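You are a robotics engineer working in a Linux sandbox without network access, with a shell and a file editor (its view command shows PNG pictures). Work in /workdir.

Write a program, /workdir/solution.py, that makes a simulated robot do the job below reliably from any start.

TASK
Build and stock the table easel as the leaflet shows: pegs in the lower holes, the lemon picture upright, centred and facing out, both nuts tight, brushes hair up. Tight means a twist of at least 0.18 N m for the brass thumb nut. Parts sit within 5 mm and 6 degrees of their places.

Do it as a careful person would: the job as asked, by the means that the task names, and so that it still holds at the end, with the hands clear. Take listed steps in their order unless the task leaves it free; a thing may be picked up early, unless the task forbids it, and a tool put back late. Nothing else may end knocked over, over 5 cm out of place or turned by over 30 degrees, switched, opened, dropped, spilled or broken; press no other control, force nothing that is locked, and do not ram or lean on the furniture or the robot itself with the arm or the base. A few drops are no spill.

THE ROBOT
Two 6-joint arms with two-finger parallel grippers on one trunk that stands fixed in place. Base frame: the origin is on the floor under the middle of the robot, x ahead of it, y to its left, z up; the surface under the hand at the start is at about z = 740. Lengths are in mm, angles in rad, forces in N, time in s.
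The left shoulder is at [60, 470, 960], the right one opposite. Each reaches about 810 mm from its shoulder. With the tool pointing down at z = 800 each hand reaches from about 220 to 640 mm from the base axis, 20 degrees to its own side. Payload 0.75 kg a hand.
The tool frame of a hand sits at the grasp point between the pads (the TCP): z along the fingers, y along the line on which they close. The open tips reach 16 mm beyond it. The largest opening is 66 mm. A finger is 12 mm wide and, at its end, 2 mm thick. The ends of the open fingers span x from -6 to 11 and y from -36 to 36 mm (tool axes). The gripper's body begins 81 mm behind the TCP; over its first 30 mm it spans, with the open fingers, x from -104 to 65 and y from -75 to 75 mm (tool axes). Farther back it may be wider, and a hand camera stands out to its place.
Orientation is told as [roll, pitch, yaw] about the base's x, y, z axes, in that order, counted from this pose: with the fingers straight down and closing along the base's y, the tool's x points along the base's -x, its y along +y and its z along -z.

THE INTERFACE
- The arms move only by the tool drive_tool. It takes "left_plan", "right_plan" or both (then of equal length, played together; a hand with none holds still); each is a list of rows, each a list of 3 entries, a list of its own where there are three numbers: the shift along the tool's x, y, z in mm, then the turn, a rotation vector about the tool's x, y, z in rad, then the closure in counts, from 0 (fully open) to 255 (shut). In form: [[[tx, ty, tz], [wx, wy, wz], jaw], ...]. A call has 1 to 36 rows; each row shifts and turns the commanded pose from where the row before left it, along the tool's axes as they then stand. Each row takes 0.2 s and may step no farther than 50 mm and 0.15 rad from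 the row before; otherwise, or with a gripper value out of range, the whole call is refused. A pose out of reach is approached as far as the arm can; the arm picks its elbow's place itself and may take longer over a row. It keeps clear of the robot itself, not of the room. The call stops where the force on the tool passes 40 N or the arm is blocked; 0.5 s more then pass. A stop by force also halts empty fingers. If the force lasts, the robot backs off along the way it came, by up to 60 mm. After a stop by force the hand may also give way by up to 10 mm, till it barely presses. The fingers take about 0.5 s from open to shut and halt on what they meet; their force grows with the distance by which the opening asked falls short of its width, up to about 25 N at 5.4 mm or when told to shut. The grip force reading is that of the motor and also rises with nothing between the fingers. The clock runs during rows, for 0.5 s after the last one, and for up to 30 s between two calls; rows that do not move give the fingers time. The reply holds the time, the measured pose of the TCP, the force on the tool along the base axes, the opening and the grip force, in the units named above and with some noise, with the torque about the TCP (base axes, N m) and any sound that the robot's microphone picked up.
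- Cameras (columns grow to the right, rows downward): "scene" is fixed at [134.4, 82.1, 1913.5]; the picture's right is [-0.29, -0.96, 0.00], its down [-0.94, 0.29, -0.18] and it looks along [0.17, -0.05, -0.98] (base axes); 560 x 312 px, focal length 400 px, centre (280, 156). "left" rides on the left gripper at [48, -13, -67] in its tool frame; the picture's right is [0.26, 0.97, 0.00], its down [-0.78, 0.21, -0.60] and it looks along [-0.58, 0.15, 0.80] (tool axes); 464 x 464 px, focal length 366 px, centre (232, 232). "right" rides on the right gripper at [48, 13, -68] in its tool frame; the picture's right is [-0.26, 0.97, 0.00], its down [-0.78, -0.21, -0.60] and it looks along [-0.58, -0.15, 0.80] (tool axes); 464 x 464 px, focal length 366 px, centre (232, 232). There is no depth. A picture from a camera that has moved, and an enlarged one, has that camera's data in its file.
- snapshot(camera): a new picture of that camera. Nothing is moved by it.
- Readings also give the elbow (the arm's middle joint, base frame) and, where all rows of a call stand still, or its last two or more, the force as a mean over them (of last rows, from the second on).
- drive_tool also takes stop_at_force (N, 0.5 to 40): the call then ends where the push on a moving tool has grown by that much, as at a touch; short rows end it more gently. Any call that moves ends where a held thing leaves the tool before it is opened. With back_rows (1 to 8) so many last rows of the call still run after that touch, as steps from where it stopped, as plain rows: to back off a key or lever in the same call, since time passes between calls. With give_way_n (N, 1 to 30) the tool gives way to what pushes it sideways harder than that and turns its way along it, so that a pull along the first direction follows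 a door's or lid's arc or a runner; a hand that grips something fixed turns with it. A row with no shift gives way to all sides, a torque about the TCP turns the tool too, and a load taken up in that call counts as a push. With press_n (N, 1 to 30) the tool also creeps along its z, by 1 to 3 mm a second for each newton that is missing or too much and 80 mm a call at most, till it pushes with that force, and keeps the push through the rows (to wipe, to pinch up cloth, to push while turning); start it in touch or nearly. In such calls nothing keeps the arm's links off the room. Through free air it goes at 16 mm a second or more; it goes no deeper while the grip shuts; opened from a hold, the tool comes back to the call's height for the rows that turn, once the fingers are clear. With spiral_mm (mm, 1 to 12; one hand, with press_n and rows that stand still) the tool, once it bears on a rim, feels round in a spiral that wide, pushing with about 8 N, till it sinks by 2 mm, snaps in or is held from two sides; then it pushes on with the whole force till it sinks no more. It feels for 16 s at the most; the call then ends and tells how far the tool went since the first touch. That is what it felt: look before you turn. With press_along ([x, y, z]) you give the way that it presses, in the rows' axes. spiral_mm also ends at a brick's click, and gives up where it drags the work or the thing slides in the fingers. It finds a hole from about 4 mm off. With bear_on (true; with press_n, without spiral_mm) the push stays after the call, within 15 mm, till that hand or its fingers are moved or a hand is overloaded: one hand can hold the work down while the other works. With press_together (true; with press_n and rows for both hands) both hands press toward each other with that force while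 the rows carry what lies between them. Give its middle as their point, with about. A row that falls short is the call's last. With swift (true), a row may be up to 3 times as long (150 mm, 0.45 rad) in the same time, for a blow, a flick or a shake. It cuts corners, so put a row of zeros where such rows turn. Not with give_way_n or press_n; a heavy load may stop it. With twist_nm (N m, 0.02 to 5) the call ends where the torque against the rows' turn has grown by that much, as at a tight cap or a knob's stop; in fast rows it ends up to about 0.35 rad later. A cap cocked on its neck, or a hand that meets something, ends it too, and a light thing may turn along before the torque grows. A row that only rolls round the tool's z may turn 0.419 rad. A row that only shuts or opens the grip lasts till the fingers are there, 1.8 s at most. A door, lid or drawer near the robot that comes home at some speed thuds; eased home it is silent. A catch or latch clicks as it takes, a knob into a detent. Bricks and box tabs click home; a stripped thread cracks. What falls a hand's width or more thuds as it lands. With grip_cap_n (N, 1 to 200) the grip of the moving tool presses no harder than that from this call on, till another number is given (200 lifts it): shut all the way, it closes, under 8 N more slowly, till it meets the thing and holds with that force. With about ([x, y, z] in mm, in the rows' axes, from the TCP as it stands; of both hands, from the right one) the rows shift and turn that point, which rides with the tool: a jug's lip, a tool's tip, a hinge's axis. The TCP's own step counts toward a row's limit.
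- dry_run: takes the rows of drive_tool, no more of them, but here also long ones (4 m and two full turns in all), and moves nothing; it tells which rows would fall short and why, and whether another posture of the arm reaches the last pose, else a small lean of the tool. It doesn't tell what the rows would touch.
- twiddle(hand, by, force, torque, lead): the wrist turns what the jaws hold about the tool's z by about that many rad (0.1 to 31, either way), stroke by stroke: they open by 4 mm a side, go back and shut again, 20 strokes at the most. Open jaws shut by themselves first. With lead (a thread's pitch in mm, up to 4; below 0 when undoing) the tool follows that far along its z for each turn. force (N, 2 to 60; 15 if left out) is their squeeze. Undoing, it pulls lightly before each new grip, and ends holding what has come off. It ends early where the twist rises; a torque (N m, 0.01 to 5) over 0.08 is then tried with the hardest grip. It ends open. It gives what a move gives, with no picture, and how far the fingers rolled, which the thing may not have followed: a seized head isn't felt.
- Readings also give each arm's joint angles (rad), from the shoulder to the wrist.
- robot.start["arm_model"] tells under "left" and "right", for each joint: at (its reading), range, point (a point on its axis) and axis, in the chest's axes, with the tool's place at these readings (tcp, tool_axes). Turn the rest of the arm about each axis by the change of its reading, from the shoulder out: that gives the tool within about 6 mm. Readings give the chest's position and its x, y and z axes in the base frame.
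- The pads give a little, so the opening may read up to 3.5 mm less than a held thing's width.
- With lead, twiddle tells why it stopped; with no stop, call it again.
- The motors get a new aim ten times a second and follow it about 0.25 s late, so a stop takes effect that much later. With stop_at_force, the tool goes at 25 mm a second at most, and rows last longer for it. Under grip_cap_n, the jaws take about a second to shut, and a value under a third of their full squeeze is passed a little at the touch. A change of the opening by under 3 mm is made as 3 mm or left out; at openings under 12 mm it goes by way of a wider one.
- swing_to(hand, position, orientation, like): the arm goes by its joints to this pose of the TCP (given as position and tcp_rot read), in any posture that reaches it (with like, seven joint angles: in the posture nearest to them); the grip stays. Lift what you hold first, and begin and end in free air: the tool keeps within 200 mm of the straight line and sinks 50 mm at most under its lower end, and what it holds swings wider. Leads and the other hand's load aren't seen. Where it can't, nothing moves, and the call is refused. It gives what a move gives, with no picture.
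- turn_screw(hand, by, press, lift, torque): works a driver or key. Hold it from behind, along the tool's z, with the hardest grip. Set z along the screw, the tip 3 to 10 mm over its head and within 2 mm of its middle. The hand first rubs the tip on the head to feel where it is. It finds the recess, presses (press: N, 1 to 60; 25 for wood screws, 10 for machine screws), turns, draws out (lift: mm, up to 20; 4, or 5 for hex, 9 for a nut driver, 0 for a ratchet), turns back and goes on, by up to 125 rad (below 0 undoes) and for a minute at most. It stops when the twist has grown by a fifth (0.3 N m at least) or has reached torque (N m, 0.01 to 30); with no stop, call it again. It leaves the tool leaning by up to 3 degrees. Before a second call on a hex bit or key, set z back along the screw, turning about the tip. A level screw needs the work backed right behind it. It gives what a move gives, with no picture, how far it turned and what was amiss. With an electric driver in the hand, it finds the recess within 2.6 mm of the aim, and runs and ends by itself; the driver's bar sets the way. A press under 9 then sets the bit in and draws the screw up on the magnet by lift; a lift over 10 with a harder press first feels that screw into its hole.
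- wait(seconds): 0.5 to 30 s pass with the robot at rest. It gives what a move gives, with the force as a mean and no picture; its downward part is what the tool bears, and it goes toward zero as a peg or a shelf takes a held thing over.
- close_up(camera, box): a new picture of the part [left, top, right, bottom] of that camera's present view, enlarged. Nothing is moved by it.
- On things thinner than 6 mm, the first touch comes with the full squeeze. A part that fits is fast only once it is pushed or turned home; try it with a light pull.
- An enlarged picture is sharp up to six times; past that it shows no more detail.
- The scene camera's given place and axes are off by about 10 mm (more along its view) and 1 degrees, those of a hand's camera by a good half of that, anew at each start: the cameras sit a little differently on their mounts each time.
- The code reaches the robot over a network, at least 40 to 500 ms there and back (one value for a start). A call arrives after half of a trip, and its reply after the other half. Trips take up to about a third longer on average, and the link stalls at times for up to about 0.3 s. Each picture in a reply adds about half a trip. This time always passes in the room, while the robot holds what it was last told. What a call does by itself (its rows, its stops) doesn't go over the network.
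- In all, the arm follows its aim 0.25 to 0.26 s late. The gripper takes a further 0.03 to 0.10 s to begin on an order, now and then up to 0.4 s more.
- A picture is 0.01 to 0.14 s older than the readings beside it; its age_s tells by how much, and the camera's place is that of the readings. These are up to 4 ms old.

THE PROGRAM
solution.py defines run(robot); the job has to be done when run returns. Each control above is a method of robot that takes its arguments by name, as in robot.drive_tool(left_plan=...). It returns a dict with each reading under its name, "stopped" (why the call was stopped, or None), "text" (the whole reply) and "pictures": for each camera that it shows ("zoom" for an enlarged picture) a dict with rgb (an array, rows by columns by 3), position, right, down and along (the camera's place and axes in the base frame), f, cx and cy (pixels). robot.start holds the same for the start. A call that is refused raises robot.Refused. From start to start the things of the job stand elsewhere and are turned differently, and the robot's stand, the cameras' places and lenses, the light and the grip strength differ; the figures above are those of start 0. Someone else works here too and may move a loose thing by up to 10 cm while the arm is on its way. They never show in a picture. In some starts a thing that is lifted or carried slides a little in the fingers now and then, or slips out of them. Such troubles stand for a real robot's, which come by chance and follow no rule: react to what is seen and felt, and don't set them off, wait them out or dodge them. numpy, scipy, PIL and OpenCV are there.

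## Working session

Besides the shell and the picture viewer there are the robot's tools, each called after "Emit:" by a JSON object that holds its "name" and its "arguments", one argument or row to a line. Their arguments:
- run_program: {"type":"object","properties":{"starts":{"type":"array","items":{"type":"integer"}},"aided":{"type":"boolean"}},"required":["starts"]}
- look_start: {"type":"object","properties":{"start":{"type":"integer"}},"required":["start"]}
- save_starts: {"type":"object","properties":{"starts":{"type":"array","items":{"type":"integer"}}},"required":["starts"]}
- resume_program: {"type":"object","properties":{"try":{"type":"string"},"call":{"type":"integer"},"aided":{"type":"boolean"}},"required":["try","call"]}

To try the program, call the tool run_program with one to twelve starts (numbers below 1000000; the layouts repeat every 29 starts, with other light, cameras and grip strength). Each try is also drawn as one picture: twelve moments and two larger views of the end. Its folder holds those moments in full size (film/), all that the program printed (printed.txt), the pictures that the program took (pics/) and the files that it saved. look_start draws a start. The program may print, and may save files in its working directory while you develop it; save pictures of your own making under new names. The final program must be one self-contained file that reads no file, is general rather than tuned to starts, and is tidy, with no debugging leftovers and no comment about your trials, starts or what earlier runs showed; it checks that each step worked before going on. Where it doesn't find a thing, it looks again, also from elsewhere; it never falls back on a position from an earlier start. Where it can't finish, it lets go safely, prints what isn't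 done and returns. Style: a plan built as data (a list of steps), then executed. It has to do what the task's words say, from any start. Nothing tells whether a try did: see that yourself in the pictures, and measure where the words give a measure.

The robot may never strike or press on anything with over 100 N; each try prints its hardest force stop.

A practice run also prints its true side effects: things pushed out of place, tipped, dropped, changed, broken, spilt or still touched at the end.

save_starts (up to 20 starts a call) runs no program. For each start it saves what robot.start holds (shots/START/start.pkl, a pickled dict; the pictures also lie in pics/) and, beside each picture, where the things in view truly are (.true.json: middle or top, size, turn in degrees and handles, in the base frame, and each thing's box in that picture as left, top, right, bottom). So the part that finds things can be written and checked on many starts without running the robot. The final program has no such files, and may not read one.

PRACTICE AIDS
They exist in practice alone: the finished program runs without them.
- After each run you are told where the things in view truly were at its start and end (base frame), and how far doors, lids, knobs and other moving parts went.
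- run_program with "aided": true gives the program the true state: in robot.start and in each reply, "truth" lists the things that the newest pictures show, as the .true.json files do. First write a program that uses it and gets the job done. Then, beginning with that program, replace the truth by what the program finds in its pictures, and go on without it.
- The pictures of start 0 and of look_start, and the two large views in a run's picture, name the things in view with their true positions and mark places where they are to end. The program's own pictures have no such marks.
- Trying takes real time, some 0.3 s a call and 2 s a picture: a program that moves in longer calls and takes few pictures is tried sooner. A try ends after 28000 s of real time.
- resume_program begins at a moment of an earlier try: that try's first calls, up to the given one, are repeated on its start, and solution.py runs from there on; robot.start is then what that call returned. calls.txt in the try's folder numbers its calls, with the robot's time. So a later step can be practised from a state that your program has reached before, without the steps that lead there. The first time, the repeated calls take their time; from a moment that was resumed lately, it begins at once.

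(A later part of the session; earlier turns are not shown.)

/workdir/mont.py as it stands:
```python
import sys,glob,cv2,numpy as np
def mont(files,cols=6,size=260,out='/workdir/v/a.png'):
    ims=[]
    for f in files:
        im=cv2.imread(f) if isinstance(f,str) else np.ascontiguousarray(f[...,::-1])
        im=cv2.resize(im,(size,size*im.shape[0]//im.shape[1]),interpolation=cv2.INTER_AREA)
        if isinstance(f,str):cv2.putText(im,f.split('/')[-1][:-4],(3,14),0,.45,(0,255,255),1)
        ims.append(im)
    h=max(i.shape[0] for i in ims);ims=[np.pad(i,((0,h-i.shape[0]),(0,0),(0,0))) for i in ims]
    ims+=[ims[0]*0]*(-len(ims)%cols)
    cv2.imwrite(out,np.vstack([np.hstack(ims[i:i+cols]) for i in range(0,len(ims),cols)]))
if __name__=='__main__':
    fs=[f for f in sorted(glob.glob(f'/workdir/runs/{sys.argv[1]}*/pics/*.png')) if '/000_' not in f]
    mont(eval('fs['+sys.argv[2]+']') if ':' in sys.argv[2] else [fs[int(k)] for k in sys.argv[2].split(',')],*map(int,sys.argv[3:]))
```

View /workdir/runs/037_start46/film.png

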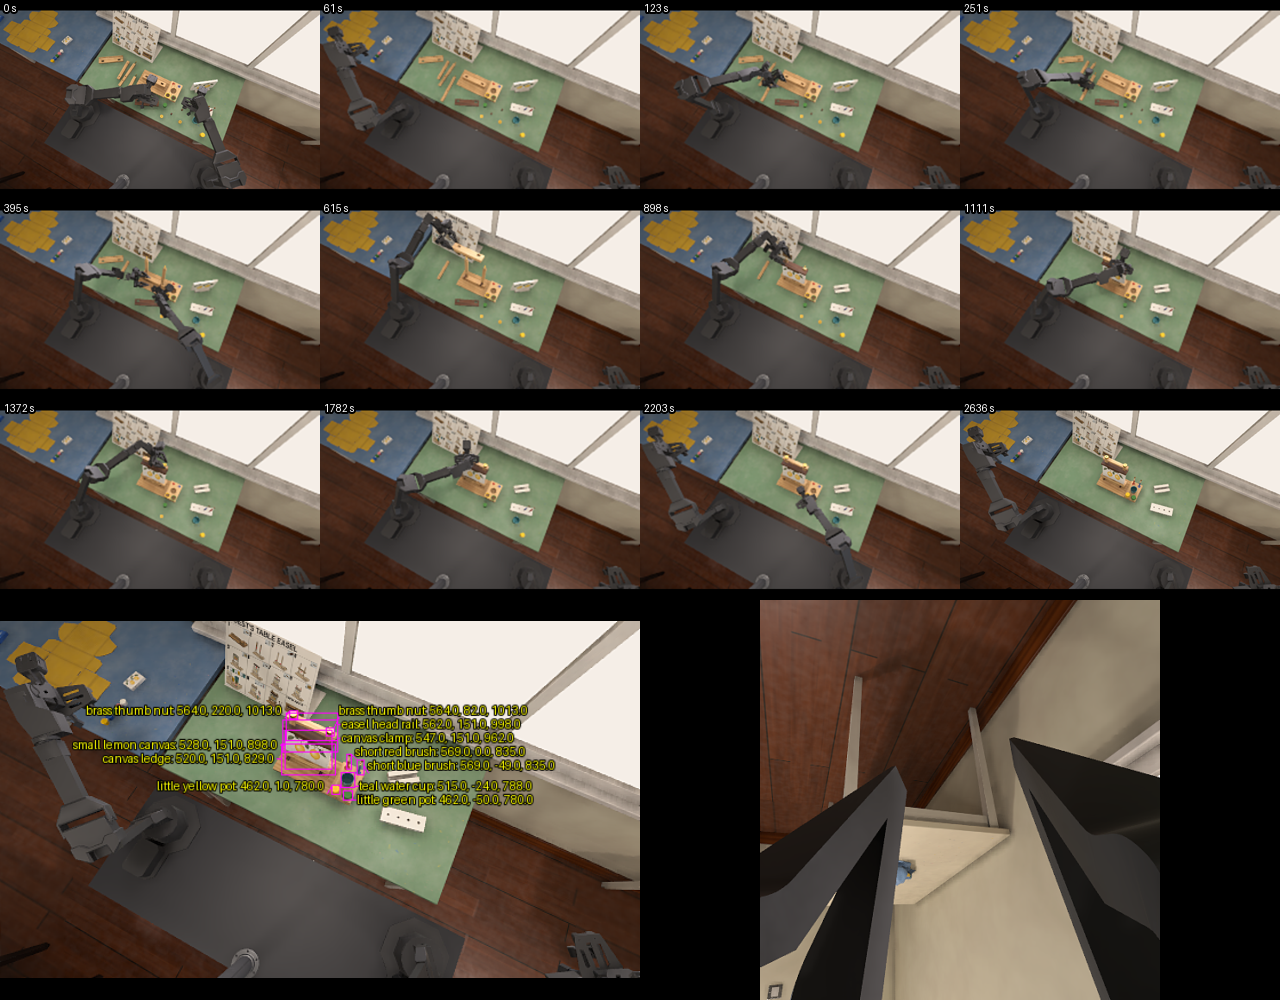

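```bash
cd /workdir; cat ov.py; ls runs/037_start46 | head -20; ls runs/037_start46 | grep ov_ | tr '\n' ' ' | sed 's/ov_//g;s/.jpg//g' | cut -c1-2500; cat src/b_shapes.py
```

```text
import sys,glob
from mont import mont
fs=sorted(glob.glob(f'/workdir/runs/{sys.argv[1]}*/ov_*.jpg'))
num=lambda f:int(f[-8:-4]);a=sys.argv[2]
if ':' in a:
    lo,hi,*st=map(int,a.split(':'));fs=[f for f in fs if lo<=num(f)<=hi][::st[0] if st else 1]
else:fs=[min(fs,key=lambda f:abs(num(f)-int(k))) for k in a.split(',')]
mont(fs,*map(int,sys.argv[3:]))
calls.txt
film
film.png
log.txt
ov
ov_0005.jpg
ov_0007.jpg
ov_0009.jpg
ov_0012.jpg
ov_0015.jpg
ov_0017.jpg
ov_0019.jpg
ov_0022.jpg
ov_0025.jpg
ov_0028.jpg
ov_0031.jpg
ov_0033.jpg
ov_0036.jpg
ov_0038.jpg
ov_0040.jpg
0005 0007 0009 0012 0015 0017 0019 0022 0025 0028 0031 0033 0036 0038 0040 0043 0045 0047 0049 0051 0053 0055 0058 0060 0062 0064 0066 0068 0070 0072 0074 0077 0079 0084 0086 0090 0094 0096 0097 0098 0100 0101 0103 0104 0106 0107 0108 0110 0111 0112 0115 0116 0117 0122 0124 0129 0133 0135 0136 0137 0141 0142 0144 0145 0147 0148 0149 0151 0152 0153 0156 0157 0158 0164 0166 0173 0177 0180 0181 0182 0187 0188 0194 0195 0201 0202 0204 0205 0206 0209 0210 0211 0217 0219 0223 0227 0230 0231 0232 0237 0238 0243 0244 0246 0247 0248 0251 0252 0253 0259 0261 0265 0267 0275 0280 0282 0286 0290 0292 0293 0294 0295 0297 0298 0299 0303 0304 0305 0307 0308 0309 0311 0312 0313 0314 0316 0317 0318 0319 0321 0322 0323 0324 0326 0327 0328 0329 0331 0332 0333 0334 0336 0337 0338 0339 0341 0342 0343 0344 0346 0347 0348 0349 0352 0353 0354 0355 0360 0362 0368 0370 0374 0376 0381 0386 0389 0390 0391 0392 0394 0395 0396 0397 0399 0400 0401 0402 0405 0406 0407 0411 0412 0413 0415 0416 0417 0418 0421 0422 0423 0424 0430 0432 0438 0442 0445 0446 0447 0448 0452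 0453 0454 0457 0458 0459 0461 0462 0463 0464 0466 0467 0468 0469 0472 0473 0474 0475 0481 0483 0487 0492 0494 0495 0496 0497 0502 0503 0504 0509 0510 0511 0513 0514 0515 0516 0518 0519 0520 0521 0524 0525 0526 0527 0533 0535 0542 0546 0548 0549 0550 0554 0555 0562 0563 0564 0565 0568 0569 0570 0575 0577 0582 0588 0594 0600 0606 0612 0618 0623 0628 0633 0639 0646 0652 0658 0665 0673 0681 0688 0695 0702 0709 0716 0722 0731 0739 0745 0755 0762 0764 0768 0772 0774 0775 0776 0781 0782 0789 0790 0791 0792 0795 0796 0797 0803 0805 0810 0815 0820 0825 0830 0835 0840 0845 0850 0855 0860 0865 0870 0875 0884 0893 0902 0911 0920 0929 0938 0947 0952 0957 0959 0963 0967 0970 0971 0972 0974 0975 0977 0978 0980 0981 0982 0984 0985 0986 0989 0990 0991 0999 1001 1005 1010 1012 1013 1014 1017 1018 1020 1021 1023 1024 1025 1028 1029 1030 1036 1038 1043 1047 1050 1051 1052 1055 1056 1059 1060 1062 1063 1064 1066 1067 1068 1071 1072 1073 1080 1082 1086 1087 1088 1092 1095 1096 1097 1100 1101 1103 1104 1105 1108 1109 1111 1112 1113 1116 1117 1118 1125 1127 1131 1136 1138 1139 1140 1142 1143 1147 1148 1151 1152 1153 1158 1159 1160 1163 1164 1166 1167 1168 1171 1172 1174 1175 1176 1179 1180 1181 1186 1188 1191 1193 1195 1198 1201 1204 


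# ---------------------------------------------------------------- solid models

# Brightness and two hues of each colour (see tone), counted from the table's, and how much they vary.
COLOURS = {
    'table': ((0, 0, 0), (0.18, 0.05, 0.05)),
    'wood': ((0.13, 0.36, 0.29), (0.2, 0.1, 0.1)),
    'dark': ((-0.23, 0.44, 0.19), (0.13, 0.1, 0.09)),
    'white': ((0.25, 0.16, -0.08), (0.17, 0.06, 0.1)),
    'brass': ((0, 0.33, 0.7), (0.22, 0.14, 0.3)),
    'yellow': ((0.12, 0.38, 1.0), (0.2, 0.14, 0.26)),
    'green': ((-0.12, -0.22, 0.27), (0.2, 0.12, 0.1)),
    'teal': ((-0.25, -0.39, -0.46), (0.25, 0.16, 0.15)),
    'red': ((-0.13, 0.95, 0.4), (0.2, 0.25, 0.16)),
    'blue': ((-0.08, -0.05, -0.65), (0.2, 0.15, 0.22)),
    'print': ((0.15, 0.2, 0.15), (0.3, 0.15, 0.45)),
    'hair': ((-0.25, 0.65, 0.65), (0.18, 0.2, 0.25)),
    'black': ((-0.4, 0.16, -0.11), (0.2, 0.06, 0.08))}
PAINTS = {colour: k for k, colour in enumerate(COLOURS)}
TONES, TONE_SPREADS = np.array(list(COLOURS.values()), np.float32).transpose(1, 0, 2)


def box(xs, ys, zs):
    return np.array(list(itertools.product(xs, ys, zs)), float)


def lathe(profile, at=(0, 0), count=24):
    """Points of a turned shape from (height, radius) pairs."""
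    angle = np.arange(count) * 2 * np.pi / count
    ring = np.c_[np.cos(angle), np.sin(angle)]
    return np.vstack([np.c_[at + radius * 1.005 * ring, np.full(count, z)] for z, radius in profile])


class Solid:
    """The convex hull of some points, less its holes."""

    def __init__(self, points, colour='black', holes=()):
        self.points, self.colour = np.array(points, float), colour
        self.holes = [Solid(hole) for hole in holes]
        hull = ConvexHull(self.points)
        planes, self.triangles = hull.equations, hull.simplices
        first = np.unique(np.round(planes, 4) + 0.0, axis=0, return_index=True)[1]
        self.normals, self.offsets = planes[first, :3], planes[first, 3]
        edges = np.array([(*np.delete(corners, k), i, j) for i, corners in enumerate(hull.simplices)
                          for k, j in enumerate(hull.neighbors[i])
                          if i < j and planes[i, :3] @ planes[j, :3] < 0.99999])
        self.edges, self.faces = self.points[edges[:, :2]], planes[edges[:, 2:], :3]
        self.sharp = np.sum(self.faces[:, 0] * self.faces[:, 1], 1) < 0.6
        self.low, self.high = self.points.min(0), self.points.max(0)
        self.middle = (self.low + self.high) / 2
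        self.radius = norm(self.points - self.middle).max()

    def span(self, origin, rays):
        """Where rays enter and leave the hull, and the face that they enter by."""
        slope = rays @ self.normals.T
        slope[np.abs(slope) < 1e-9] = 1e-9
        reach = -(self.normals @ origin + self.offsets) / slope
        entry = np.where(slope < 0, reach, -1e9)
        return entry.max(1), np.where(slope > 0, reach, 1e9).min(1), entry.argmax(1)

    def distance(self, points):
        """A lower bound of the points' distances from the hull; below 0 inside."""
        beyond = np.maximum(self.low - points, points - self.high)
        outside = np.where(beyond.max(1) > 0, norm(np.maximum(beyond, 0)), -1e9)
        return np.maximum((points @ self.normals.T + self.offsets).max(1), outside)

    def skin(self, spacing):
        """Points spread over the hull."""
        patches = []
        for corners in self.points[self.triangles]:
            count = int(2 * norm(corners - np.roll(corners, 1, 0)).max() / spacing) + 1
            a, b = np.triu_indices(count + 1)
            patches.append(np.c_[a, b - a, count - b] @ corners / count)
        points = np.vstack([self.points] + patches)
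        return points[np.unique(np.floor(points / spacing + 0.37), axis=0, return_index=True)[1]]


class Shape:
    """Solids that move together. Its symmetry about z is 1, 2 or, for a turned shape, 0."""

    def __init__(self, solids, symmetry=1, roughness=0.12):
        self.solids, self.symmetry, self.roughness, self.colour = solids, symmetry, roughness, solids[0].colour
        self.points = np.vstack([solid.points for solid in solids])
        self.low, self.high = self.points.min(0), self.points.max(0)
        self.middle = (self.low + self.high) / 2
        self.radius = norm(self.points - self.middle).max()

    def skin(self, spacing):
        return np.vstack([solid.skin(spacing) for solid in self.solids])

    def bottom(self, T):
        return move(T, self.points)[:, 2].min()

    def settled(self, up):
        """Its direction that is up after it has been laid down with about that one up."""
        hull = Solid(self.points)
        for _ in range(3):
            depths = -(hull.normals @ self.middle + hull.offsets) / np.maximum(-hull.normals @ up, 1e-6)
            up = -hull.normals[depths.argmin()]
        return up


def symmetries(shape, count):
    count = shape.symmetry or count
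    return hinge(2, np.arange(count) * 2 * np.pi / count)


# The easel's frame leans back. Its origin is midway between the floors of the sockets, its z along the posts.
PLATE_Z, TRAY_Z, SOCKET_DEPTH = 18.0, 38.0, 32.5
EASEL = shift(10.2, 50, 51.4) @ turn(Y, np.radians(8.3)) @ shift(0, 0, -SOCKET_DEPTH)
POSTS = {'upright 1': -70.0, 'upright 2': 70.0}
WELLS = {'yellow': (-52, -100), 'green': (-52, -150), 'teal': (1, -125), 'red': (55, -100), 'blue': (55, -150)}
POST_LENGTH, STUD_TOP, PEG_HOLE, HOLDER_FLOOR = 235.3, 261.0, 55.3, 6.0


def base_shape():
    def disc(well, radius):
        return lathe([(TRAY_Z, radius), (TRAY_Z + 0.1, radius)], WELLS[well])

    radii = {'yellow': 15.65, 'green': 15.65, 'teal': 23.65, 'red': 5.45, 'blue': 5.45}
    sockets = [move(EASEL, box((-7.4, 7.4), (y - 11.4, y + 11.4), (0, SOCKET_DEPTH))) for y in POSTS.values()]
    wells = [lathe([(PLATE_Z + 1, radii[name]), (TRAY_Z, radii[name])], at) for name, at in WELLS.items()]
    rings = [Solid(disc(name, radii[name] + 5.6), name, [disc(name, radii[name] + 0.8)]) for name in WELLS if name != 'teal']
    return Shape([Solid(box((-75, 75), (-175, 175), (3.8, PLATE_Z - 0.3)), 'wood'),
                  Solid(move(EASEL, box((-18.8, 18.8), (-100, 100), (-10, SOCKET_DEPTH))), 'wood', sockets),
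                  Solid(box((-74, 74), (-174, -76.1), (PLATE_Z - 0.5, TRAY_Z)), 'wood', wells)] + rings)


def upright_shape():
    wood = np.vstack([box((-7, 7), (-11, 11), (1.4, POST_LENGTH - 1.4)), box((-5.4, 5.4), (-9.4, 9.4), (0, POST_LENGTH))])
    bores = [lathe([(-7, 4.35), (7, 4.35)], (z, 0))[:, ::-1] for z in (PEG_HOLE, PEG_HOLE + 40)]
    stud = lathe([(POST_LENGTH, 2.9), (STUD_TOP, 2.9)], count=16)
    return Shape([Solid(wood, 'wood', bores), Solid(stud, 'brass')], 2)


def slots(zs):
    return [box((-8, 8), (y - 12, y + 12), zs) for y in (-70, 70)]


def turned(*pieces, roughness=0.12):
    return Shape([Solid(lathe(profile), colour, [lathe(bore) for bore in bores])
                  for colour, profile, *bores in pieces], 0, roughness)


def pot_shape(colour):
    return turned((colour, [(0, 14), (0.8, 14.9), (29.7, 15)]), (colour, [(29.7, 15.9), (38.8, 15.9), (40, 14.9)]))


def brush_shape(colour):
    """Its bright ferrule mirrors the table."""
    return turned((colour, [(0, 3), (25, 4), (60, 5.2), (88, 5.9), (95.5, 5.8)]), ('table', [(95.5, 5.8), (132, 4.3)]),
                  ('hair', [(132, 4.2), (137, 4.7), (144, 3.2), (150.5, 0.5)]))


SHAPES = {
    'base': base_shape(),
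    'leaflet': Shape([Solid(np.vstack([box((-73, -71), (-210, 210), (0,)), box((71, 73), (-210, 210), (266,))]), 'white')]),
    'canvas': Shape([Solid(box((-8, 8), (-90, 90), (0, 130)), 'white')]),
    'holder': Shape([Solid(box((-29.5, 29.5), (-59.5, 59.5), (0, HOLDER_FLOOR)), 'white')]
                    + [Solid(box(xs, (-60, 60), (0, 24)), 'white') for xs in ((-30, -8.7), (8.7, 30))], 2),
    'rack': Shape([Solid(box((-30, 30), (-85, 85), (0, 24)), 'white',
                         [lathe([(4, 4.5), (24, 4.5)], (0, y)) for y in (-60, -20, 20, 60)])], 2),
    'ledge': Shape([Solid(box((-36, 16), (-105, 105), (0, 13.8)), 'wood', slots((0, 13.8))),
                    Solid(box((-36, -29), (-105, 105), (13.8, 20.5)), 'wood')]),
    'upright': upright_shape(),
    'rail': Shape([Solid(box((-12, 12), (-92, 92), (0, 13.8)), 'wood',
                         [lathe([(0, 4), (13.8, 4)], (0, y)) for y in (-70, 70)])], 2),
    'clamp': Shape([Solid(box((-32.8, 16), (-95, 95), (8, 19.6)), 'dark', slots((8, 19.6)))]
                   + [Solid(box(xs, (-45, 45), (0, 8)), 'dark') for xs in ((-32.8, -26.5), (10, 16))]),
    'cup': turned(('teal', [(0, 21), (56, 25.1)], [(3, 19.2), (56, 23.1)])),
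    'yellow pot': pot_shape('yellow'),
    'green pot': pot_shape('green'),
    'red brush': brush_shape('red'),
    'blue brush': brush_shape('blue'),
    'nut': turned(('brass', [(5, 13), (14.6, 13), (16, 12.3)], [(5, 3.3), (16, 3.3)]),
                  ('brass', [(0, 8.8), (5, 8.8)], [(0, 3.3), (5, 3.3)]), roughness=0.2),
    'peg': turned(('dark', [(18, 7), (45, 7), (46, 6.2)]), ('dark', [(0, 2.6), (1.3, 3.9), (18, 3.9)])),
}
CANVAS_IN_HOLDER = Shape(SHAPES['canvas'].solids
                         + [Solid(solid.points - HOLDER_FLOOR * Z, 'white') for solid in SHAPES['holder'].solids], 2)

PAD = np.array([3.7, 0.0, 8.0])
WIDEST = 66.0
FINGER_TIP = np.array([(x, y, 16) for x in (-1.5, 9) for y in (0, 1.5)]
                      + [(x, y, -10) for x in (-12, 16.5) for y in (2.5, 13)], float)
FINGER_ROOT = np.vstack([FINGER_TIP[4:], box((-24, 27), (5.5, 26), (-42,)), box((-31, 33), (7, 28), (-56,)),
                         box((-22, 25), (8, 28), (-78,))])
MOUNT = np.array([(x, y, z) for y in (-23, 23)
                  for x, z in ((-108, -97), (-118, -120), (-75, -143), (-40, -139), (-40, -113), (-62, -111))], float)


def hand_pieces(side):
    """The hulls of a gripper without its fingers, in the tool frame."""
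    return [box((-23, 24), (-77, 77), (-105, -76)), box((20, 62), (-30 * side, 0), (-98, -74)),
            box((-42, 14), (-23, 23), (-140, -88)), MOUNT, box((-32, 32), (-32, 32), (-225, -140))]


def swollen(points, by):
    return (points[:, None] + by * np.vstack([np.eye(3), -np.eye(3)])).reshape(-1, 3)


FINGERS = {sign: Shape([Solid(swollen(piece, 1.2) * (1, sign, 1)) for piece in (FINGER_TIP, FINGER_ROOT)])
           for sign in (1, -1)}
HANDS = {side: Shape([Solid(piece) for piece in hand_pieces(side)]) for side in SIDES.values()}
UPPER_LINK = Shape([Solid(box((-35, 35), (-50, 50), (-50, 335))), Solid(box((0, 95), (-50, 50), (265, 335))),
                    Solid(box((-70, 70), (-70, 70), (-70, 50)))])
LOWER_LINK = Shape([Solid(box((-32, 32), (-42, 42), (-30, FOREARM)))])
```

```bash
cd /workdir; python3 ov.py 037_start46 353,421,472,524,568,790,795,952,1186,1188,1191,1193 4 400
```

```text
(no output)
```

View /workdir/v/a.png

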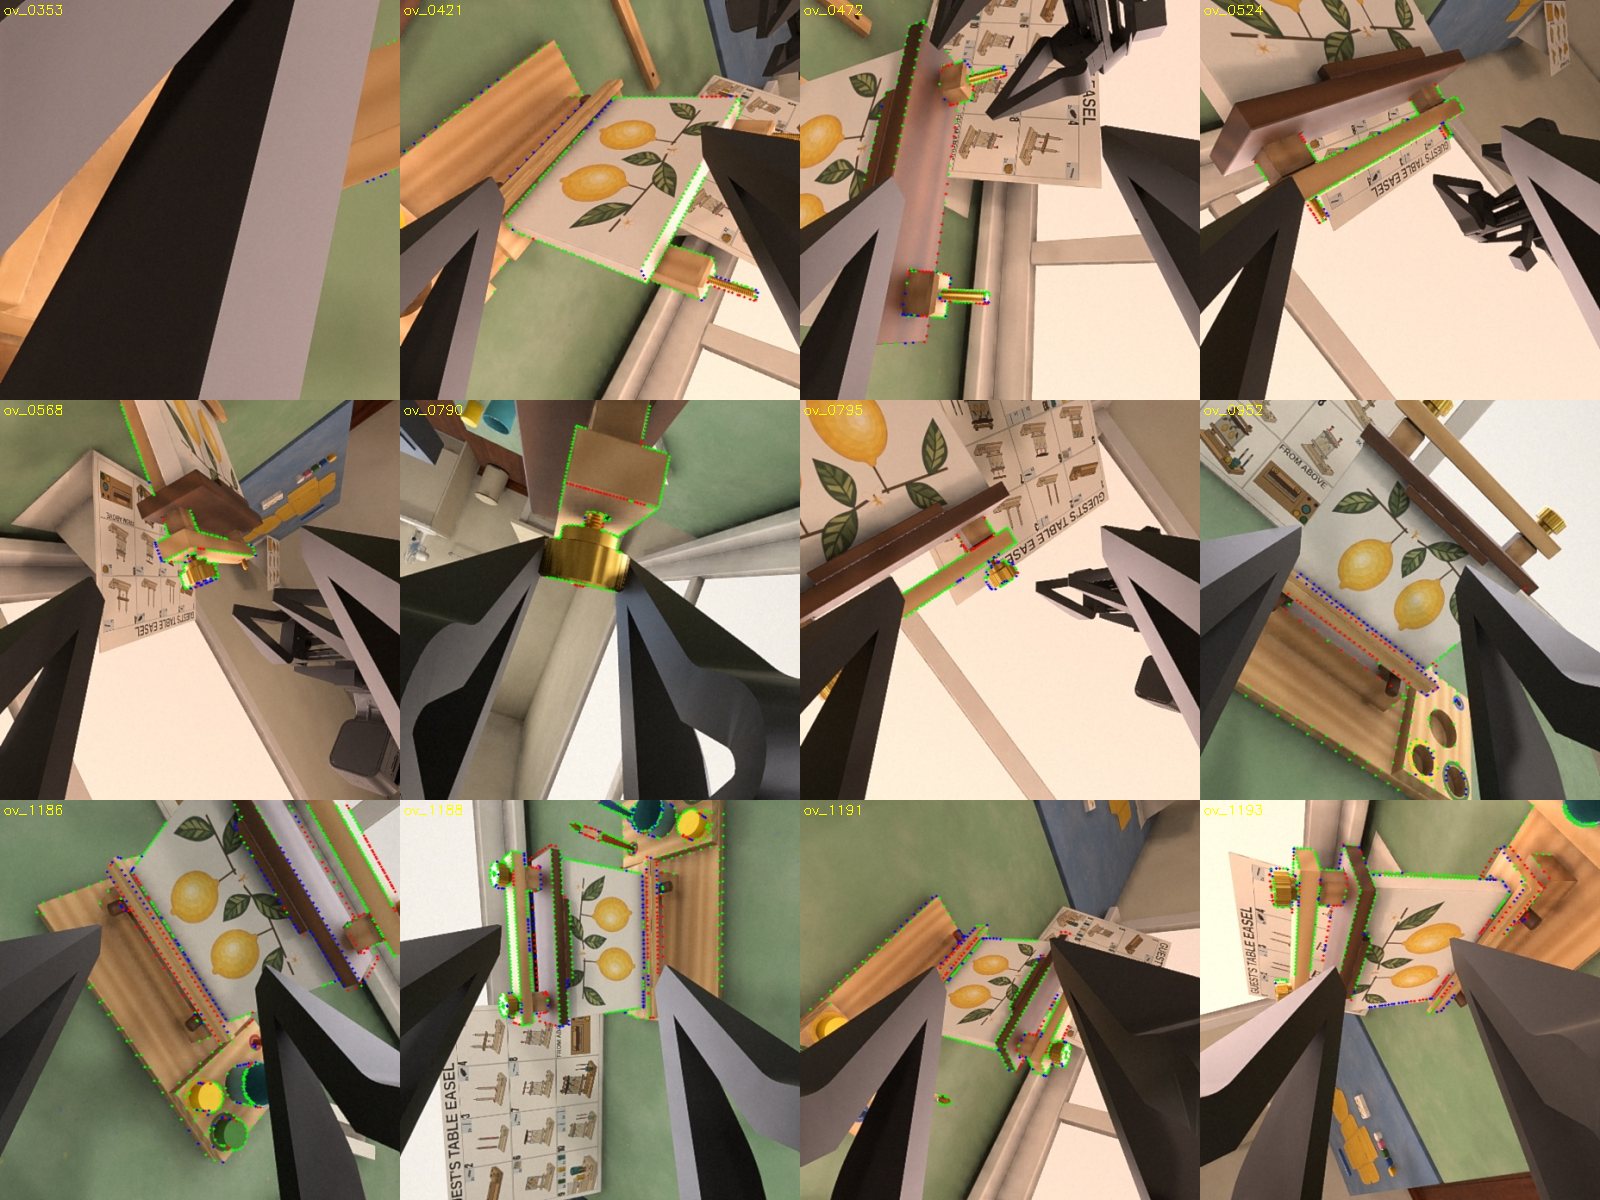

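```bash
cd /workdir; for s in 46 27; do echo == $s; awk '/STEP nut 1 Tightening/,/STEP canvas Centring/' runs/037_start$s/log.txt | grep -E "stroke|piece|STEP" | cut -d' ' -f1,3- | sed 's/-0\.00/0/g' | cut -c1-140; done
```

```text
== 46
c571 STEP nut 1 Tightening
c571 strokes [[2.40 inf] [2.00 inf] [1.70 5.21] [1.40 1.13] [1.10 1.13] [0.80 1.01] [0.60 0.69] [0.40 0.20]] 1.40
c579 stroke 6.36 6.50 1.40 (0.09 1.47 -0.89) (-1.08 -0.76 1.37) 0.07
c585 stroke 6.11 6.11 1.40 (-0.61 -0.08 -0.28) (-0.26 0.40 0.00) -0.05
c591 stroke 5.37 5.85 1.40 (-1.37 -0.02 -0.09) (0.84 2.81 -0.37) 0.02
c597 stroke 4.69 5.59 1.40 (-0.06 -0.61 -1.00) (0.27 2.81 -2.80) 0.05
c603 stroke 4.41 4.86 1.40 (-0.96 -0.18 0.39) (0.22 2.84 -2.06) 0.05
c609 stroke 4.51 4.51 1.40 (-1.55 -0.31 0.18) (0.90 0.01 -0.21) 0.09
c615 stroke 4.69 4.26 1.40 (-0.39 0.31 -0.92) (-0.44 -0.44 0.71) 0.02
c620 stroke 4.40 4.00 1.40 (0.65 -0.97 1.07) (-0.56 -0.60 -0.01) 0.07
c625 stroke 4.19 4.14 1.40 (-1.18 1.06 -1.04) (0.57 1.00 -0.39) 0.09
c630 stroke 4.13 3.92 1.40 (-0.21 -1.59 1.44) (1.04 1.55 -1.77) 0.03
c636 stroke 3.02 3.66 1.40 (-0.79 -0.16 -1.54) (0.01 1.13 -1.80) -0.04
c643 stroke 2.63 3.37 1.40 (-0.82 -1.11 -0.19) (1.79 2.53 -2.49) 0.04
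c649 stroke 2.52 2.52 1.40 (-0.65 0.80 -1.21) (1.34 2.98 -1.55) 0.00
c655 stroke 1.96 2.25 1.40 (-0.99 -0.29 -1.52) (0.54 3.52 -3.71) 0.05
c660     piece 0.47 0.00 (-1.10 0.60 -1.60) (-0.22 1.81 0.29)
c661     piece 0.93 -0.08 (-1.30 0.00 -0.70) (0.30 3.13 -0.96)
c662     piece 1.40 0.04 (-5.70 2.60 -1.70) (1.26 3.38 -2.41)
c662 stroke 2.06 1.99 1.40 (-0.43 0.00 -1.91) (1.26 3.38 -2.41) -0.01
c668     piece 0.47 0.08 (-0.70 -0.60 -1.10) (-0.42 0.61 -0.33)
c669     piece 0.93 0.03 (-2.90 -0.10 0.00) (-0.93 1.33 -1.22)
c670     piece 1.40 0.03 (-10.10 2.40 -4.10) (-1.22 3.16 -3.18)
c670 stroke 1.47 1.61 1.40 (-0.06 1.35 0.44) (-1.22 3.16 -3.18) 0.05
c676     piece 0.47 0.03 (-1.00 0.10 0.50) (0.45 1.59 -0.05)
c677     piece 0.93 -0.02 (2.10 -1.80 2.10) (0.27 1.99 -1.15)
c678     piece 1.40 0.00 (-1.30 0.00 0.10) (1.77 2.10 -1.63)
c678 stroke 1.36 1.36 1.40 (-0.36 -0.19 -1.01) (1.77 2.10 -1.63) 0.00
c683     piece 0.47 0.07 (1.40 -2.40 -1.20) (-0.48 1.22 -0.36)
c684     piece 0.93 -0.05 (-3.20 0.30 -1.00) (-0.23 3.44 -1.21)
c685     piece 1.40 0.02 (-5.30 0.90 -2.10) (1.10 3.25 -3.01)
c685 stroke 1.27 1.11 1.40 (-2.12 0.11 -0.10) (1.10 3.25 -3.01) 0.01
c690     piece 0.47 0.01 (2.90 -2.20 -0.70) (0 1.73 -1.05)
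c691     piece 0.93 -0.03 (-1.70 -0.80 0.10) (-0.13 2.45 -0.58)
c692     piece 1.40 0.00 (-10.50 2.70 -4.10) (0.19 3.09 -2.26)
c692 stroke 0.88 0.88 1.40 (0.58 -0.55 -0.19) (0.19 3.09 -2.26) -0.01
c697     piece 0.47 0.05 (1.70 -1.00 1.40) (0.49 1.26 -0.90)
c698     piece 0.93 0 (-0.80 -1.10 -0.60) (0.42 2.64 -1.52)
c699     piece 1.40 0.04 (-6.40 1.10 -2.30) (0.97 3.51 -4.21)
c699 stroke 0.70 0.63 1.40 (0.07 -0.93 -0.68) (0.97 3.51 -4.21) 0.03
c704     piece 0.47 0.13 (4.50 -4.40 1.00) (0.71 1.65 -1.39)
c705     piece 0.93 -0.01 (-4.30 1.90 -0.60) (0.74 1.93 -0.40)
c706     piece 1.40 0.09 (-8.10 2.10 -1.80) (1.38 2.78 -2.36)
c706 stroke 0.57 0.44 1.40 (-0.45 -0.28 1.35) (1.38 2.78 -2.36) 0.07
c711     piece 0.47 0.05 (-1.50 0.40 -0.90) (0.58 2.09 -0.55)
c712     piece 0.93 -0.09 (2.10 -0.80 0.20) (0.43 0.73 0.06)
c713     piece 1.40 0.07 (-5.80 1.70 -2.10) (1.55 2.65 -1.96)
c713 stroke 0.39 0.25 1.40 (0.98 1.21 -1.53) (1.55 2.65 -1.96) 0.01
c718     piece 0.47 0.09 (2.90 -2.90 -0.10) (1.15 1.15 0.26)
c719     piece 0.93 -0.02 (-3.10 0.40 0.90) (1.80 3.79 -0.54)
c719 stroke 0.08 0.06 0.93 (0.35 -0.20 1.09) (1.80 3.79 -0.54) 0.03
c726     piece 0.47 0.04 (2.00 -2.40 -0.30) (0.21 1.11 0.17)
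c727     piece 0.93 -0.01 (-4.50 2.10 -1.70) (0.38 2.01 0.09)
c728     piece 1.40 0.10 (-3.30 0.40 -1.40) (1.10 2.21 -2.38)
c728 stroke 0.13 -0.09 1.40 (-0.81 0.02 0.66) (1.10 2.21 -2.38) 0.04
c734     piece 0.47 -0.04 (1.30 -0.40 -0.30) (0.51 1.41 -0.75)
c735     piece 0.93 0.07 (-3.90 0.70 -1.40) (0.47 2.51 -0.45)
c736     piece 1.40 0.03 (-5.00 1.50 -1.60) (1.48 2.92 -2.90)
c736 stroke -0.24 -0.30 1.40 (-0.53 0.07 -1.43) (1.48 2.92 -2.90) 0.02
c741     piece 0.47 0.05 (1.80 -2.60 0.40) (-0.68 1.60 -0.82)
c742     piece 0.93 0.04 (-5.40 1.60 -1.90) (-0.49 4.60 -1.95)
c742 stroke -0.41 -0.50 0.93 (-1.43 -0.06 -0.24) (-0.49 4.60 -1.95) 0.05
c750     piece 0.47 0.03 (-1.80 0.90 -1.00) (-0.36 0.75 -0.33)
c751     piece 0.93 -0.04 (-2.80 1.30 -0.20) (-1.23 1.98 -0.75)
c752     piece 1.40 0.04 (-7.20 2.10 -3.70) (0.66 4.37 -2.87)
c752 stroke -0.62 -0.62 1.40 (1.52 1.37 1.17) (0.66 4.37 -2.87) 0.01
c758 STEP nut 2 Threading
c798 STEP nut 2 Tightening
c798 strokes [[2.40 3.45] [2.00 1.24] [1.70 1.22] [1.40 1.18] [1.10 1.19] [0.80 0.57] [0.60 0.29] [0.40 0.26]] 2.00
c807 stroke 6.42 6.45 2.00 (0.27 -0.18 0.63) (-0.98 0.63 -0.51) -0.03
c812 stroke 5.89 6.05 2.00 (-1.14 -0.21 -0.88) (-0.30 1.73 0.13) -0.02
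c817 stroke 5.63 5.66 2.00 (-0.63 0.81 -0.33) (-0.88 0.89 0.09) 0.09
c822 stroke 5.41 5.32 2.00 (-0.02 -1.62 0.83) (-0.39 1.35 -1.88) 0.04
c827 stroke 4.99 4.95 2.00 (-0.79 -1.43 -0.32) (-0.22 0.61 -1.16) 0.10
c832 stroke 4.68 4.62 2.00 (-0.38 1.26 -1.07) (-1.66 0.18 -0.47) 0.11
c837 stroke 4.43 4.31 2.00 (-0.28 -0.45 0.40) (-0.56 0.45 -0.54) -0.03
c842 stroke 4.15 3.95 2.00 (-0.03 -0.11 0.76) (-0.08 0.80 -0.81) 0.07
c847 stroke 3.88 3.70 2.00 (-0.43 0.60 -0.53) (-0.28 0.10 -0.98) 0.08
c852 stroke 3.47 3.42 2.00 (-0.36 -0.84 -0.56) (0.19 0.70 -0.87) 0.12
c857 stroke 3.15 3.11 2.00 (-0.85 0.12 -0.97) (1.11 1.63 -1.92) 0.08
c862 stroke 2.79 2.78 2.00 (0.21 -1.28 -0.32) (-0.17 0.44 -1.99) 0.11
c867 stroke 2.48 2.42 2.00 (0.21 -0.22 0.02) (0 -0.03 -1.02) 0.02
c872 stroke 2.18 2.06 2.00 (0.37 -0.05 -0.41) (-0.64 -0.07 -2.20) 0.06
c877     piece 0.40 0.16 (2.30 -2.50 0.70) (0.19 -0.05 0.05)
c878     piece 0.80 -0.03 (1.50 -0.10 -0.30) (0.56 -0.91 0.70)
c879     piece 1.20 0.04 (0.40 0.30 -0.40) (0.05 -0.75 0.65)
c880     piece 1.60 0.09 (-0.30 0.80 -0.50) (-0.76 -0.19 0.53)
c881     piece 2.00 -0.01 (-1.40 0.20 -1.40) (-0.74 0.07 0.67)
c881 stroke 1.81 1.75 2.00 (-0.11 1.70 -0.43) (-0.74 0.07 0.67) 0.05
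c886     piece 0.40 0.00 (-2.80 2.00 -0.20) (-0.60 -0.22 0.27)
c887     piece 0.80 0.07 (0.90 -0.20 1.00) (0.22 1.33 0.54)
c888     piece 1.20 0.04 (-3.60 1.00 -1.30) (0.12 1.37 0.27)
c889     piece 1.60 0.00 (-4.20 1.10 0.30) (-0.35 -0.41 0.02)
c890     piece 2.00 0 (-0.50 -0.40 -1.20) (0.00 0.51 -0.41)
c890 stroke 1.62 1.45 2.00 (0.78 -0.75 0.39) (0.00 0.51 -0.41) 0.02
c895     piece 0.40 0.12 (2.80 -1.60 -0.10) (0.40 0.23 0.15)
c896     piece 0.80 0.05 (-0.90 0.00 0.70) (-0.51 0.69 -0.16)
c897     piece 1.20 0.07 (-0.60 0.20 -0.50) (-0.34 0.97 -0.67)
c898     piece 1.60 -0.01 (1.90 0.50 0.20) (-0.59 0.08 -1.18)
c899     piece 2.00 0.09 (-3.60 0.60 -1.00) (-0.15 0.76 -1.48)
c899 stroke 1.31 1.08 2.00 (0.23 -0.73 0.34) (-0.15 0.76 -1.48) 0.06
c904     piece 0.40 0.07 (0.70 -0.50 -0.60) (-0.62 -0.44 -0.81)
c905     piece 0.80 0.01 (-0.40 -1.10 -0.90) (-0.25 -0.26 -0.28)
c906     piece 1.20 -0.07 (-0.60 0.90 -1.00) (-1.43 0.56 -0.65)
c907     piece 1.60 -0.07 (-0.10 0.10 -0.70) (-1.00 -0.39 -0.26)
c908     piece 2.00 0.08 (-4.60 0.00 -1.30) (-1.38 0.15 -1.11)
c908 stroke 0.97 0.89 2.00 (0.29 -1.41 -0.30) (-1.38 0.15 -1.11) 0.00
c913     piece 0.40 0.11 (4.20 -3.00 2.20) (0.40 -0.45 -0.32)
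c914     piece 0.80 0.05 (-1.40 0.90 -0.20) (-0.03 -1.88 0.01)
c915     piece 1.20 0.07 (0.00 0.20 0.50) (-0.97 -2.53 0.10)
c916     piece 1.60 -0.13 (1.60 0.20 -0.50) (-1.56 -1.98 0.45)
c917     piece 2.00 0.33 (-5.60 0.70 -2.40) (-0.95 0.10 0.49)
c917 stroke 0.71 0.58 2.00 (-0.35 1.62 0.01) (-0.95 0.10 0.49) 0.09
c923     piece 0.40 0.30 (3.70 -2.60 1.00) (0.68 -1.36 -0.55)
c924     piece 0.80 0.07 (0.10 -1.50 0.80) (-0.03 -1.39 0.27)
c925     piece 1.20 -0.13 (1.80 -1.00 -0.50) (0.08 0.97 -0.88)
c926     piece 1.60 0.20 (-0.60 -2.10 -1.10) (1.32 4.61 -3.93)
c926 stroke 0.60 0.24 1.60 (0.44 1.78 0.49) (1.32 4.61 -3.93) 0.11
c931     piece 0.40 0.24 (5.80 -4.90 1.00) (0.87 -0.12 -0.28)
c932     piece 0.80 0.17 (0.50 -0.80 1.00) (0.43 -0.38 -0.07)
c933     piece 1.20 -0.03 (0.00 -0.80 0.90) (-0.30 0.59 -1.25)
c934     piece 1.60 0.18 (-2.50 -1.10 -0.90) (-0.10 0.75 -1.25)
c935     piece 2.00 0.21 (-4.10 -0.50 -1.70) (0.09 -0.08 0.22)
c935 stroke 0.60 0.05 2.00 (-0.80 -0.76 1.14) (0.09 -0.08 0.22) 0.15
c940     piece 0.40 0.18 (2.10 -1.30 -0.60) (-0.56 -0.50 -0.15)
c941     piece 0.80 0.00 (-0.20 -0.10 -1.80) (-0.49 0.57 0.18)
c942     piece 1.20 0.11 (3.00 -1.60 -0.30) (0.45 0.67 -1.12)
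c943     piece 1.60 0.33 (-1.70 -0.10 -1.00) (-0.11 0.08 -0.72)
c944     piece 2.00 -0.18 (2.40 0.60 0.40) (-1.26 -0.20 -0.24)
c944 stroke 0.61 -0.06 2.00 (0.07 -0.07 0.87) (-1.26 -0.20 -0.24) 0.09
c950 STEP canvas Centring
== 27
c643 STEP nut 1 Tightening
c643 strokes [[2.40 inf] [2.00 inf] [1.70 2.75] [1.40 1.11] [1.10 1.08] [0.80 1.07] [0.60 0.68] [0.40 0.21]] 1.40
c652 stroke 6.37 6.40 1.40 (0.19 1.05 0.90) (-0.24 0.25 1.57) 0.05
c659 stroke 6.16 6.16 1.40 (-0.90 0.07 0.52) (0.12 -0.27 0.78) 0.05
c666 stroke 5.86 5.88 1.40 (-0.35 0.30 0.55) (-0.35 -0.32 1.08) 0.04
c671 stroke 5.76 5.64 1.40 (-0.43 1.77 -0.83) (-0.20 -1.62 1.20) -0.10
c677 stroke 5.66 5.39 1.40 (1.01 0.51 0.30) (-1.61 -0.81 1.30) 0.12
c682 stroke 5.46 5.25 1.40 (1.47 -0.22 0.23) (-0.13 0.56 0.11) 0.07
c687 stroke 5.15 5.15 1.40 (0.67 -0.87 -0.46) (-0.88 -0.71 0.43) -0.01
c692 stroke 5.03 4.89 1.40 (-1.19 -0.54 -0.07) (0.10 -0.94 0.41) 0.06
c697 stroke 4.89 4.69 1.40 (-1.53 -0.84 -0.98) (1.00 -0.69 1.39) 0.09
c702 stroke 4.59 4.51 1.40 (1.44 -0.13 0.84) (-0.10 -1.75 0.80) 0.10
c707 stroke 4.48 4.33 1.40 (0.44 -0.12 1.79) (0.59 -0.56 0.17) 0.08
c714 stroke 4.14 4.13 1.40 (-0.10 -0.64 -0.38) (-1.24 -1.29 1.31) 0.07
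c719 stroke 4.02 3.88 1.40 (1.02 0.71 0.99) (-1.77 -2.09 0.66) 0.10
c725 stroke 3.70 3.70 1.40 (-1.21 -0.28 -0.59) (-0.37 -0.93 0.03) -0.01
c730 stroke 3.46 3.45 1.40 (1.18 -1.24 1.16) (-0.54 -0.53 0.93) 0.04
c737 stroke 3.34 3.20 1.40 (0.64 0.21 -0.27) (0.07 -1.22 1.91) -0.09
c743 stroke 3.10 3.00 1.40 (-0.63 -0.07 -1.36) (-1.06 -1.03 -0.33) 0.08
c749 stroke 2.76 2.76 1.40 (-1.29 0.37 0.83) (0.81 -2.58 -0.12) -0.01
c754 stroke 2.70 2.57 1.40 (0.07 -0.22 -0.44) (-1.16 -0.53 1.26) 0.07
c759 stroke 2.48 2.33 1.40 (0.96 0.98 1.49) (-0.88 -1.61 1.19) 0.03
c764 stroke 2.25 2.19 1.40 (-0.18 -0.95 -0.61) (-0.51 -1.01 0.75) 0
c769     piece 0.47 0.07 (3.00 -3.30 -0.30) (-0.62 -1.68 -1.13)
c770     piece 0.93 0.03 (-4.50 2.80 0.30) (-1.23 -1.47 -0.60)
c771     piece 1.40 -0.07 (5.20 -3.40 1.60) (-1.27 -2.04 0)
c771 stroke 1.93 1.93 1.40 (0.30 0.39 -0.88) (-1.27 -2.04 0) 0.01
c776     piece 0.47 -0.02 (1.20 -1.90 -0.40) (0.68 -1.19 0.79)
c777     piece 0.93 0.01 (-1.10 0.40 -0.60) (1.38 -0.64 -0.43)
c778     piece 1.40 0.08 (-7.10 2.50 0.10) (0.29 0.21 0.97)
c778 stroke 1.74 1.72 1.40 (-0.16 0.47 0.33) (0.29 0.21 0.97) 0.03
c785     piece 0.47 0.05 (6.30 -5.40 2.80) (0.76 -0.14 -0.19)
c786     piece 0.93 -0.01 (-0.40 1.60 0.80) (0.03 -0.31 0.01)
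c787     piece 1.40 0.07 (-8.90 2.80 -0.50) (-0.43 -0.93 0.80)
c787 stroke 1.67 1.48 1.40 (-0.34 0.23 -0.45) (-0.43 -0.93 0.80) 0.04
c792     piece 0.47 -0.05 (-0.20 0.80 -0.30) (-0.60 -1.30 -0.53)
c793     piece 0.93 0.00 (3.00 -2.80 2.20) (0.36 -1.33 -0.17)
c794     piece 1.40 0.07 (-9.70 4.60 -0.50) (-1.03 -0.39 1.38)
c794 stroke 1.41 1.23 1.40 (0.77 0.15 0.01) (-1.03 -0.39 1.38) 0.01
c799     piece 0.47 -0.03 (1.80 -1.90 0.30) (0.58 -1.31 -0.83)
c800     piece 0.93 0.07 (-2.20 1.60 -0.80) (-0.80 -1.19 1.04)
c801     piece 1.40 0.08 (-6.20 2.80 -0.50) (-1.62 -0.73 0.99)
c801 stroke 1.30 1.15 1.40 (0.63 1.25 -1.42) (-1.62 -0.73 0.99) 0.04
c806     piece 0.47 0.03 (1.50 -0.60 0.50) (0.66 -0.84 0.30)
c807     piece 0.93 0.06 (1.60 -1.00 0.40) (-0.16 -0.42 0.41)
c808     piece 1.40 0.13 (-1.80 1.20 1.50) (-0.33 0.48 0.77)
c808 stroke 1.11 0.90 1.40 (0.01 0.57 0.50) (-0.33 0.48 0.77) 0.08
c813     piece 0.47 0.09 (-0.10 -0.70 -1.00) (0.38 1.60 -0.16)
c814     piece 0.93 0.15 (-2.50 -1.60 -0.10) (0.92 6.94 -2.15)
c814 stroke 0.65 0.65 0.93 (-0.53 0.15 0.24) (0.92 6.94 -2.15) 0.12
c820     piece 0.47 0.15 (0.50 -2.20 -0.80) (-0.60 2.52 -0.72)
c821     piece 0.93 0.01 (0.10 -3.00 -0.50) (1.57 7.74 -1.65)
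c821 stroke 0.69 0.61 0.93 (-0.95 -1.30 -0.17) (1.57 7.74 -1.65) 0.08
c826     piece 0.47 0.11 (-2.80 1.30 -0.40) (-0.08 1.31 -0.07)
c827     piece 0.93 0.17 (-2.70 -0.70 0.70) (1.46 6.99 -2.30)
c827 stroke 0.63 0.51 0.93 (-0.36 -0.68 -1.10) (1.46 6.99 -2.30) 0.14
c832     piece 0.47 0.12 (-1.70 -0.80 -1.70) (0.76 2.46 -0.08)
c833     piece 0.93 0.18 (-2.70 -1.30 -0.60) (1.48 7.44 -1.83)
c833 stroke 0.63 0.35 0.93 (0.01 -0.20 0.35) (1.48 7.44 -1.83) 0.15
c839 STEP nut 2 Threading
c899 STEP nut 2 Tightening
c899 strokes [[2.40 3.12] [2.00 1.20] [1.70 1.15] [1.40 1.15] [1.10 1.14] [0.80 0.62] [0.60 0.36] [0.40 0.25]] 2.00
c910 stroke 6.47 6.44 2.00 (0.24 -1.00 1.47) (0.26 0.29 -0.16) 0.11
c915 stroke 6.19 6.11 2.00 (0.93 -1.14 0.06) (0.63 0.44 0.83) 0.10
c920 stroke 5.85 5.78 2.00 (0.20 -1.39 0.02) (-0.38 -0.29 -0.17) 0
c925 stroke 5.49 5.46 2.00 (0.32 0.96 -0.74) (-0.46 0.93 0.63) 0.03
c930 stroke 5.17 5.12 2.00 (-1.94 -0.16 -0.63) (-0.75 -0.68 0.57) 0.13
c935 stroke 4.91 4.76 2.00 (0.18 0.50 -0.36) (0.07 -0.23 0.10) 0.06
c940 stroke 4.60 4.44 2.00 (0.67 0.01 -0.96) (-0.94 0.50 0.34) 0.01
c945 stroke 4.34 4.18 2.00 (-0.91 -0.77 -0.11) (-0.74 0.26 -0.66) 0.09
c950 stroke 4.06 3.87 2.00 (0.48 -0.78 -0.02) (0.14 0.18 1.02) 0.11
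c955 stroke 3.78 3.60 2.00 (-0.74 0.21 -0.07) (-1.18 -1.41 0.13) -0.02
c960 stroke 3.40 3.33 2.00 (0.48 -0.77 0.16) (-0.08 -0.43 0.10) 0.04
c965 stroke 2.97 2.97 2.00 (0.66 -0.71 0.68) (-0.64 -1.15 -0.32) 0.05
c970 stroke 2.69 2.67 2.00 (-0.80 -0.04 -1.39) (-0.35 -1.53 0.56) 0.07
c975 stroke 2.30 2.31 2.00 (-0.26 0.02 0.40) (-0.13 -1.45 0.48) -0.04
c980     piece 0.40 -0.07 (0.60 -0.70 -0.30) (0.90 0.13 0.19)
c981     piece 0.80 -0.04 (0.50 -0.70 0.80) (1.26 -0.28 0.02)
c982     piece 1.20 -0.01 (0.30 -0.20 0.80) (1.44 0.02 -0.24)
c983     piece 1.60 0.07 (-4.90 1.50 -0.20) (0.71 -0.10 -0.66)
c984     piece 2.00 -0.02 (-3.50 1.60 -0.40) (0.99 0.23 -0.13)
c984 stroke 1.75 1.94 2.00 (-0.36 -1.43 -0.15) (0.99 0.23 -0.13) -0.01
c989     piece 0.40 0.17 (2.10 -1.60 1.80) (1.14 -0.42 -0.63)
c990     piece 0.80 0.02 (-1.40 2.40 0.00) (0.33 -1.36 -0.12)
c991     piece 1.20 -0.08 (1.30 0.50 0.20) (0.49 -2.97 -0.47)
c992     piece 1.60 0.16 (-3.90 2.20 0.30) (-0.20 -1.84 0.87)
c993     piece 2.00 0.08 (-7.50 1.30 0.40) (-0.54 -1.09 1.53)
c993 stroke 1.62 1.57 2.00 (0.70 1.29 0.36) (-0.54 -1.09 1.53) 0.07
c998     piece 0.40 0.01 (-0.20 0.00 0.80) (1.30 -1.15 -0.79)
c999     piece 0.80 0.03 (0.40 -0.10 0.80) (0.35 -1.07 -0.71)
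c1000     piece 1.20 0.11 (-1.10 1.50 1.00) (1.16 -2.41 -0.77)
c1001     piece 1.60 0.08 (0.30 -0.20 0.70) (0.09 -2.02 0.14)
c1002     piece 2.00 0.13 (-4.00 0.00 -0.60) (-0.99 -1.24 0.58)
c1002 stroke 1.46 1.23 2.00 (0.67 0.25 0.95) (-0.99 -1.24 0.58) 0.07
c1007     piece 0.40 0 (3.50 -2.30 1.40) (0.69 -0.72 -1.33)
c1008     piece 0.80 -0.01 (0.60 -0.60 1.40) (1.05 -1.80 -0.02)
c1009     piece 1.20 0.03 (-0.30 0.80 0.50) (0.96 -2.44 0.36)
c1010     piece 1.60 0.10 (-2.00 0.80 0.20) (-1.13 -2.46 0.71)
c1011     piece 2.00 0.12 (-6.30 0.30 -0.40) (-0.62 -0.37 1.76)
c1011 stroke 1.17 0.89 2.00 (0.18 -0.07 -0.69) (-0.62 -0.37 1.76) 0.05
c1016     piece 0.40 0.08 (1.60 -1.20 1.00) (0.74 -1.50 -0.42)
c1017     piece 0.80 0.07 (-2.60 1.10 -0.10) (0.48 -2.43 0.27)
c1018     piece 1.20 -0.06 (-0.70 1.00 0.70) (-0.14 -2.53 0.32)
c1019     piece 1.60 0.21 (-3.30 0.60 0.00) (0.05 -2.12 0.78)
c1020     piece 2.00 0.02 (7.00 -1.40 1.90) (1.57 0.85 -2.68)
c1020 stroke 0.84 0.73 2.00 (-0.69 1.67 -1.00) (1.57 0.85 -2.68) 0.06
c1025     piece 0.40 0.22 (2.80 -1.30 1.80) (0.45 -2.11 -1.79)
c1026     piece 0.80 0.07 (-0.80 0.30 0.50) (-0.05 -3.41 -1.24)
c1027     piece 1.20 0.14 (2.30 -0.20 -0.10) (-0.16 0.20 -1.17)
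c1028     piece 1.60 0.04 (2.00 -4.00 0.80) (2.70 4.96 -3.86)
c1028 stroke 0.76 0.44 1.60 (0.69 1.27 0.06) (2.70 4.96 -3.86) 0.12
c1034     piece 0.40 0.09 (0.90 -1.50 -0.50) (0.67 -0.77 -0.93)
c1035     piece 0.80 0.20 (2.00 -0.90 0.50) (-0.18 -1.86 -0.95)
c1036     piece 1.20 -0.15 (1.60 0.30 -0.30) (0.26 -3.31 0.15)
c1037     piece 1.60 0.11 (-2.10 0.50 0.30) (-0.87 -1.92 0.81)
c1038     piece 2.00 0.23 (-2.70 0.10 0.60) (-0.97 -1.56 0.49)
c1038 stroke 0.74 0.18 2.00 (-0.44 -0.04 0.67) (-0.97 -1.56 0.49) 0.10
c1043     piece 0.40 -0.06 (2.00 0.30 0.50) (1.07 -0.48 -0.48)
c1044     piece 0.80 0.15 (-0.40 0.70 -0.70) (0.57 -0.69 0.42)
c1045     piece 1.20 0.07 (2.30 -0.10 0.00) (-0.19 -1.48 -0.46)
c1046     piece 1.60 0.15 (-5.40 0.90 1.10) (-1.13 -1.23 1.80)
c1047     piece 2.00 0.24 (-4.60 1.00 0.00) (-1.98 -1.54 3.08)
c1047 stroke 0.59 0.11 2.00 (-0.23 0.24 0.81) (-1.98 -1.54 3.08) 0.11
c1053     piece 0.40 0.24 (4.50 -3.60 1.00) (0.35 -0.85 -1.12)
c1054     piece 0.80 -0.09 (0.60 0.60 0.20) (0.03 -1.79 -0.55)
c1055     piece 1.20 -0.03 (-1.70 1.60 -0.30) (-0.22 -1.01 0.37)
c1056     piece 1.60 0.12 (-1.60 0.00 0.40) (0.33 0.01 0.36)
c1057     piece 2.00 0.10 (-0.50 -0.80 0.10) (0.48 0.08 -1.45)
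c1057 stroke 0.59 0.01 2.00 (0.71 0.57 0.88) (0.48 0.08 -1.45) 0.07
c1063 STEP canvas Centring
```

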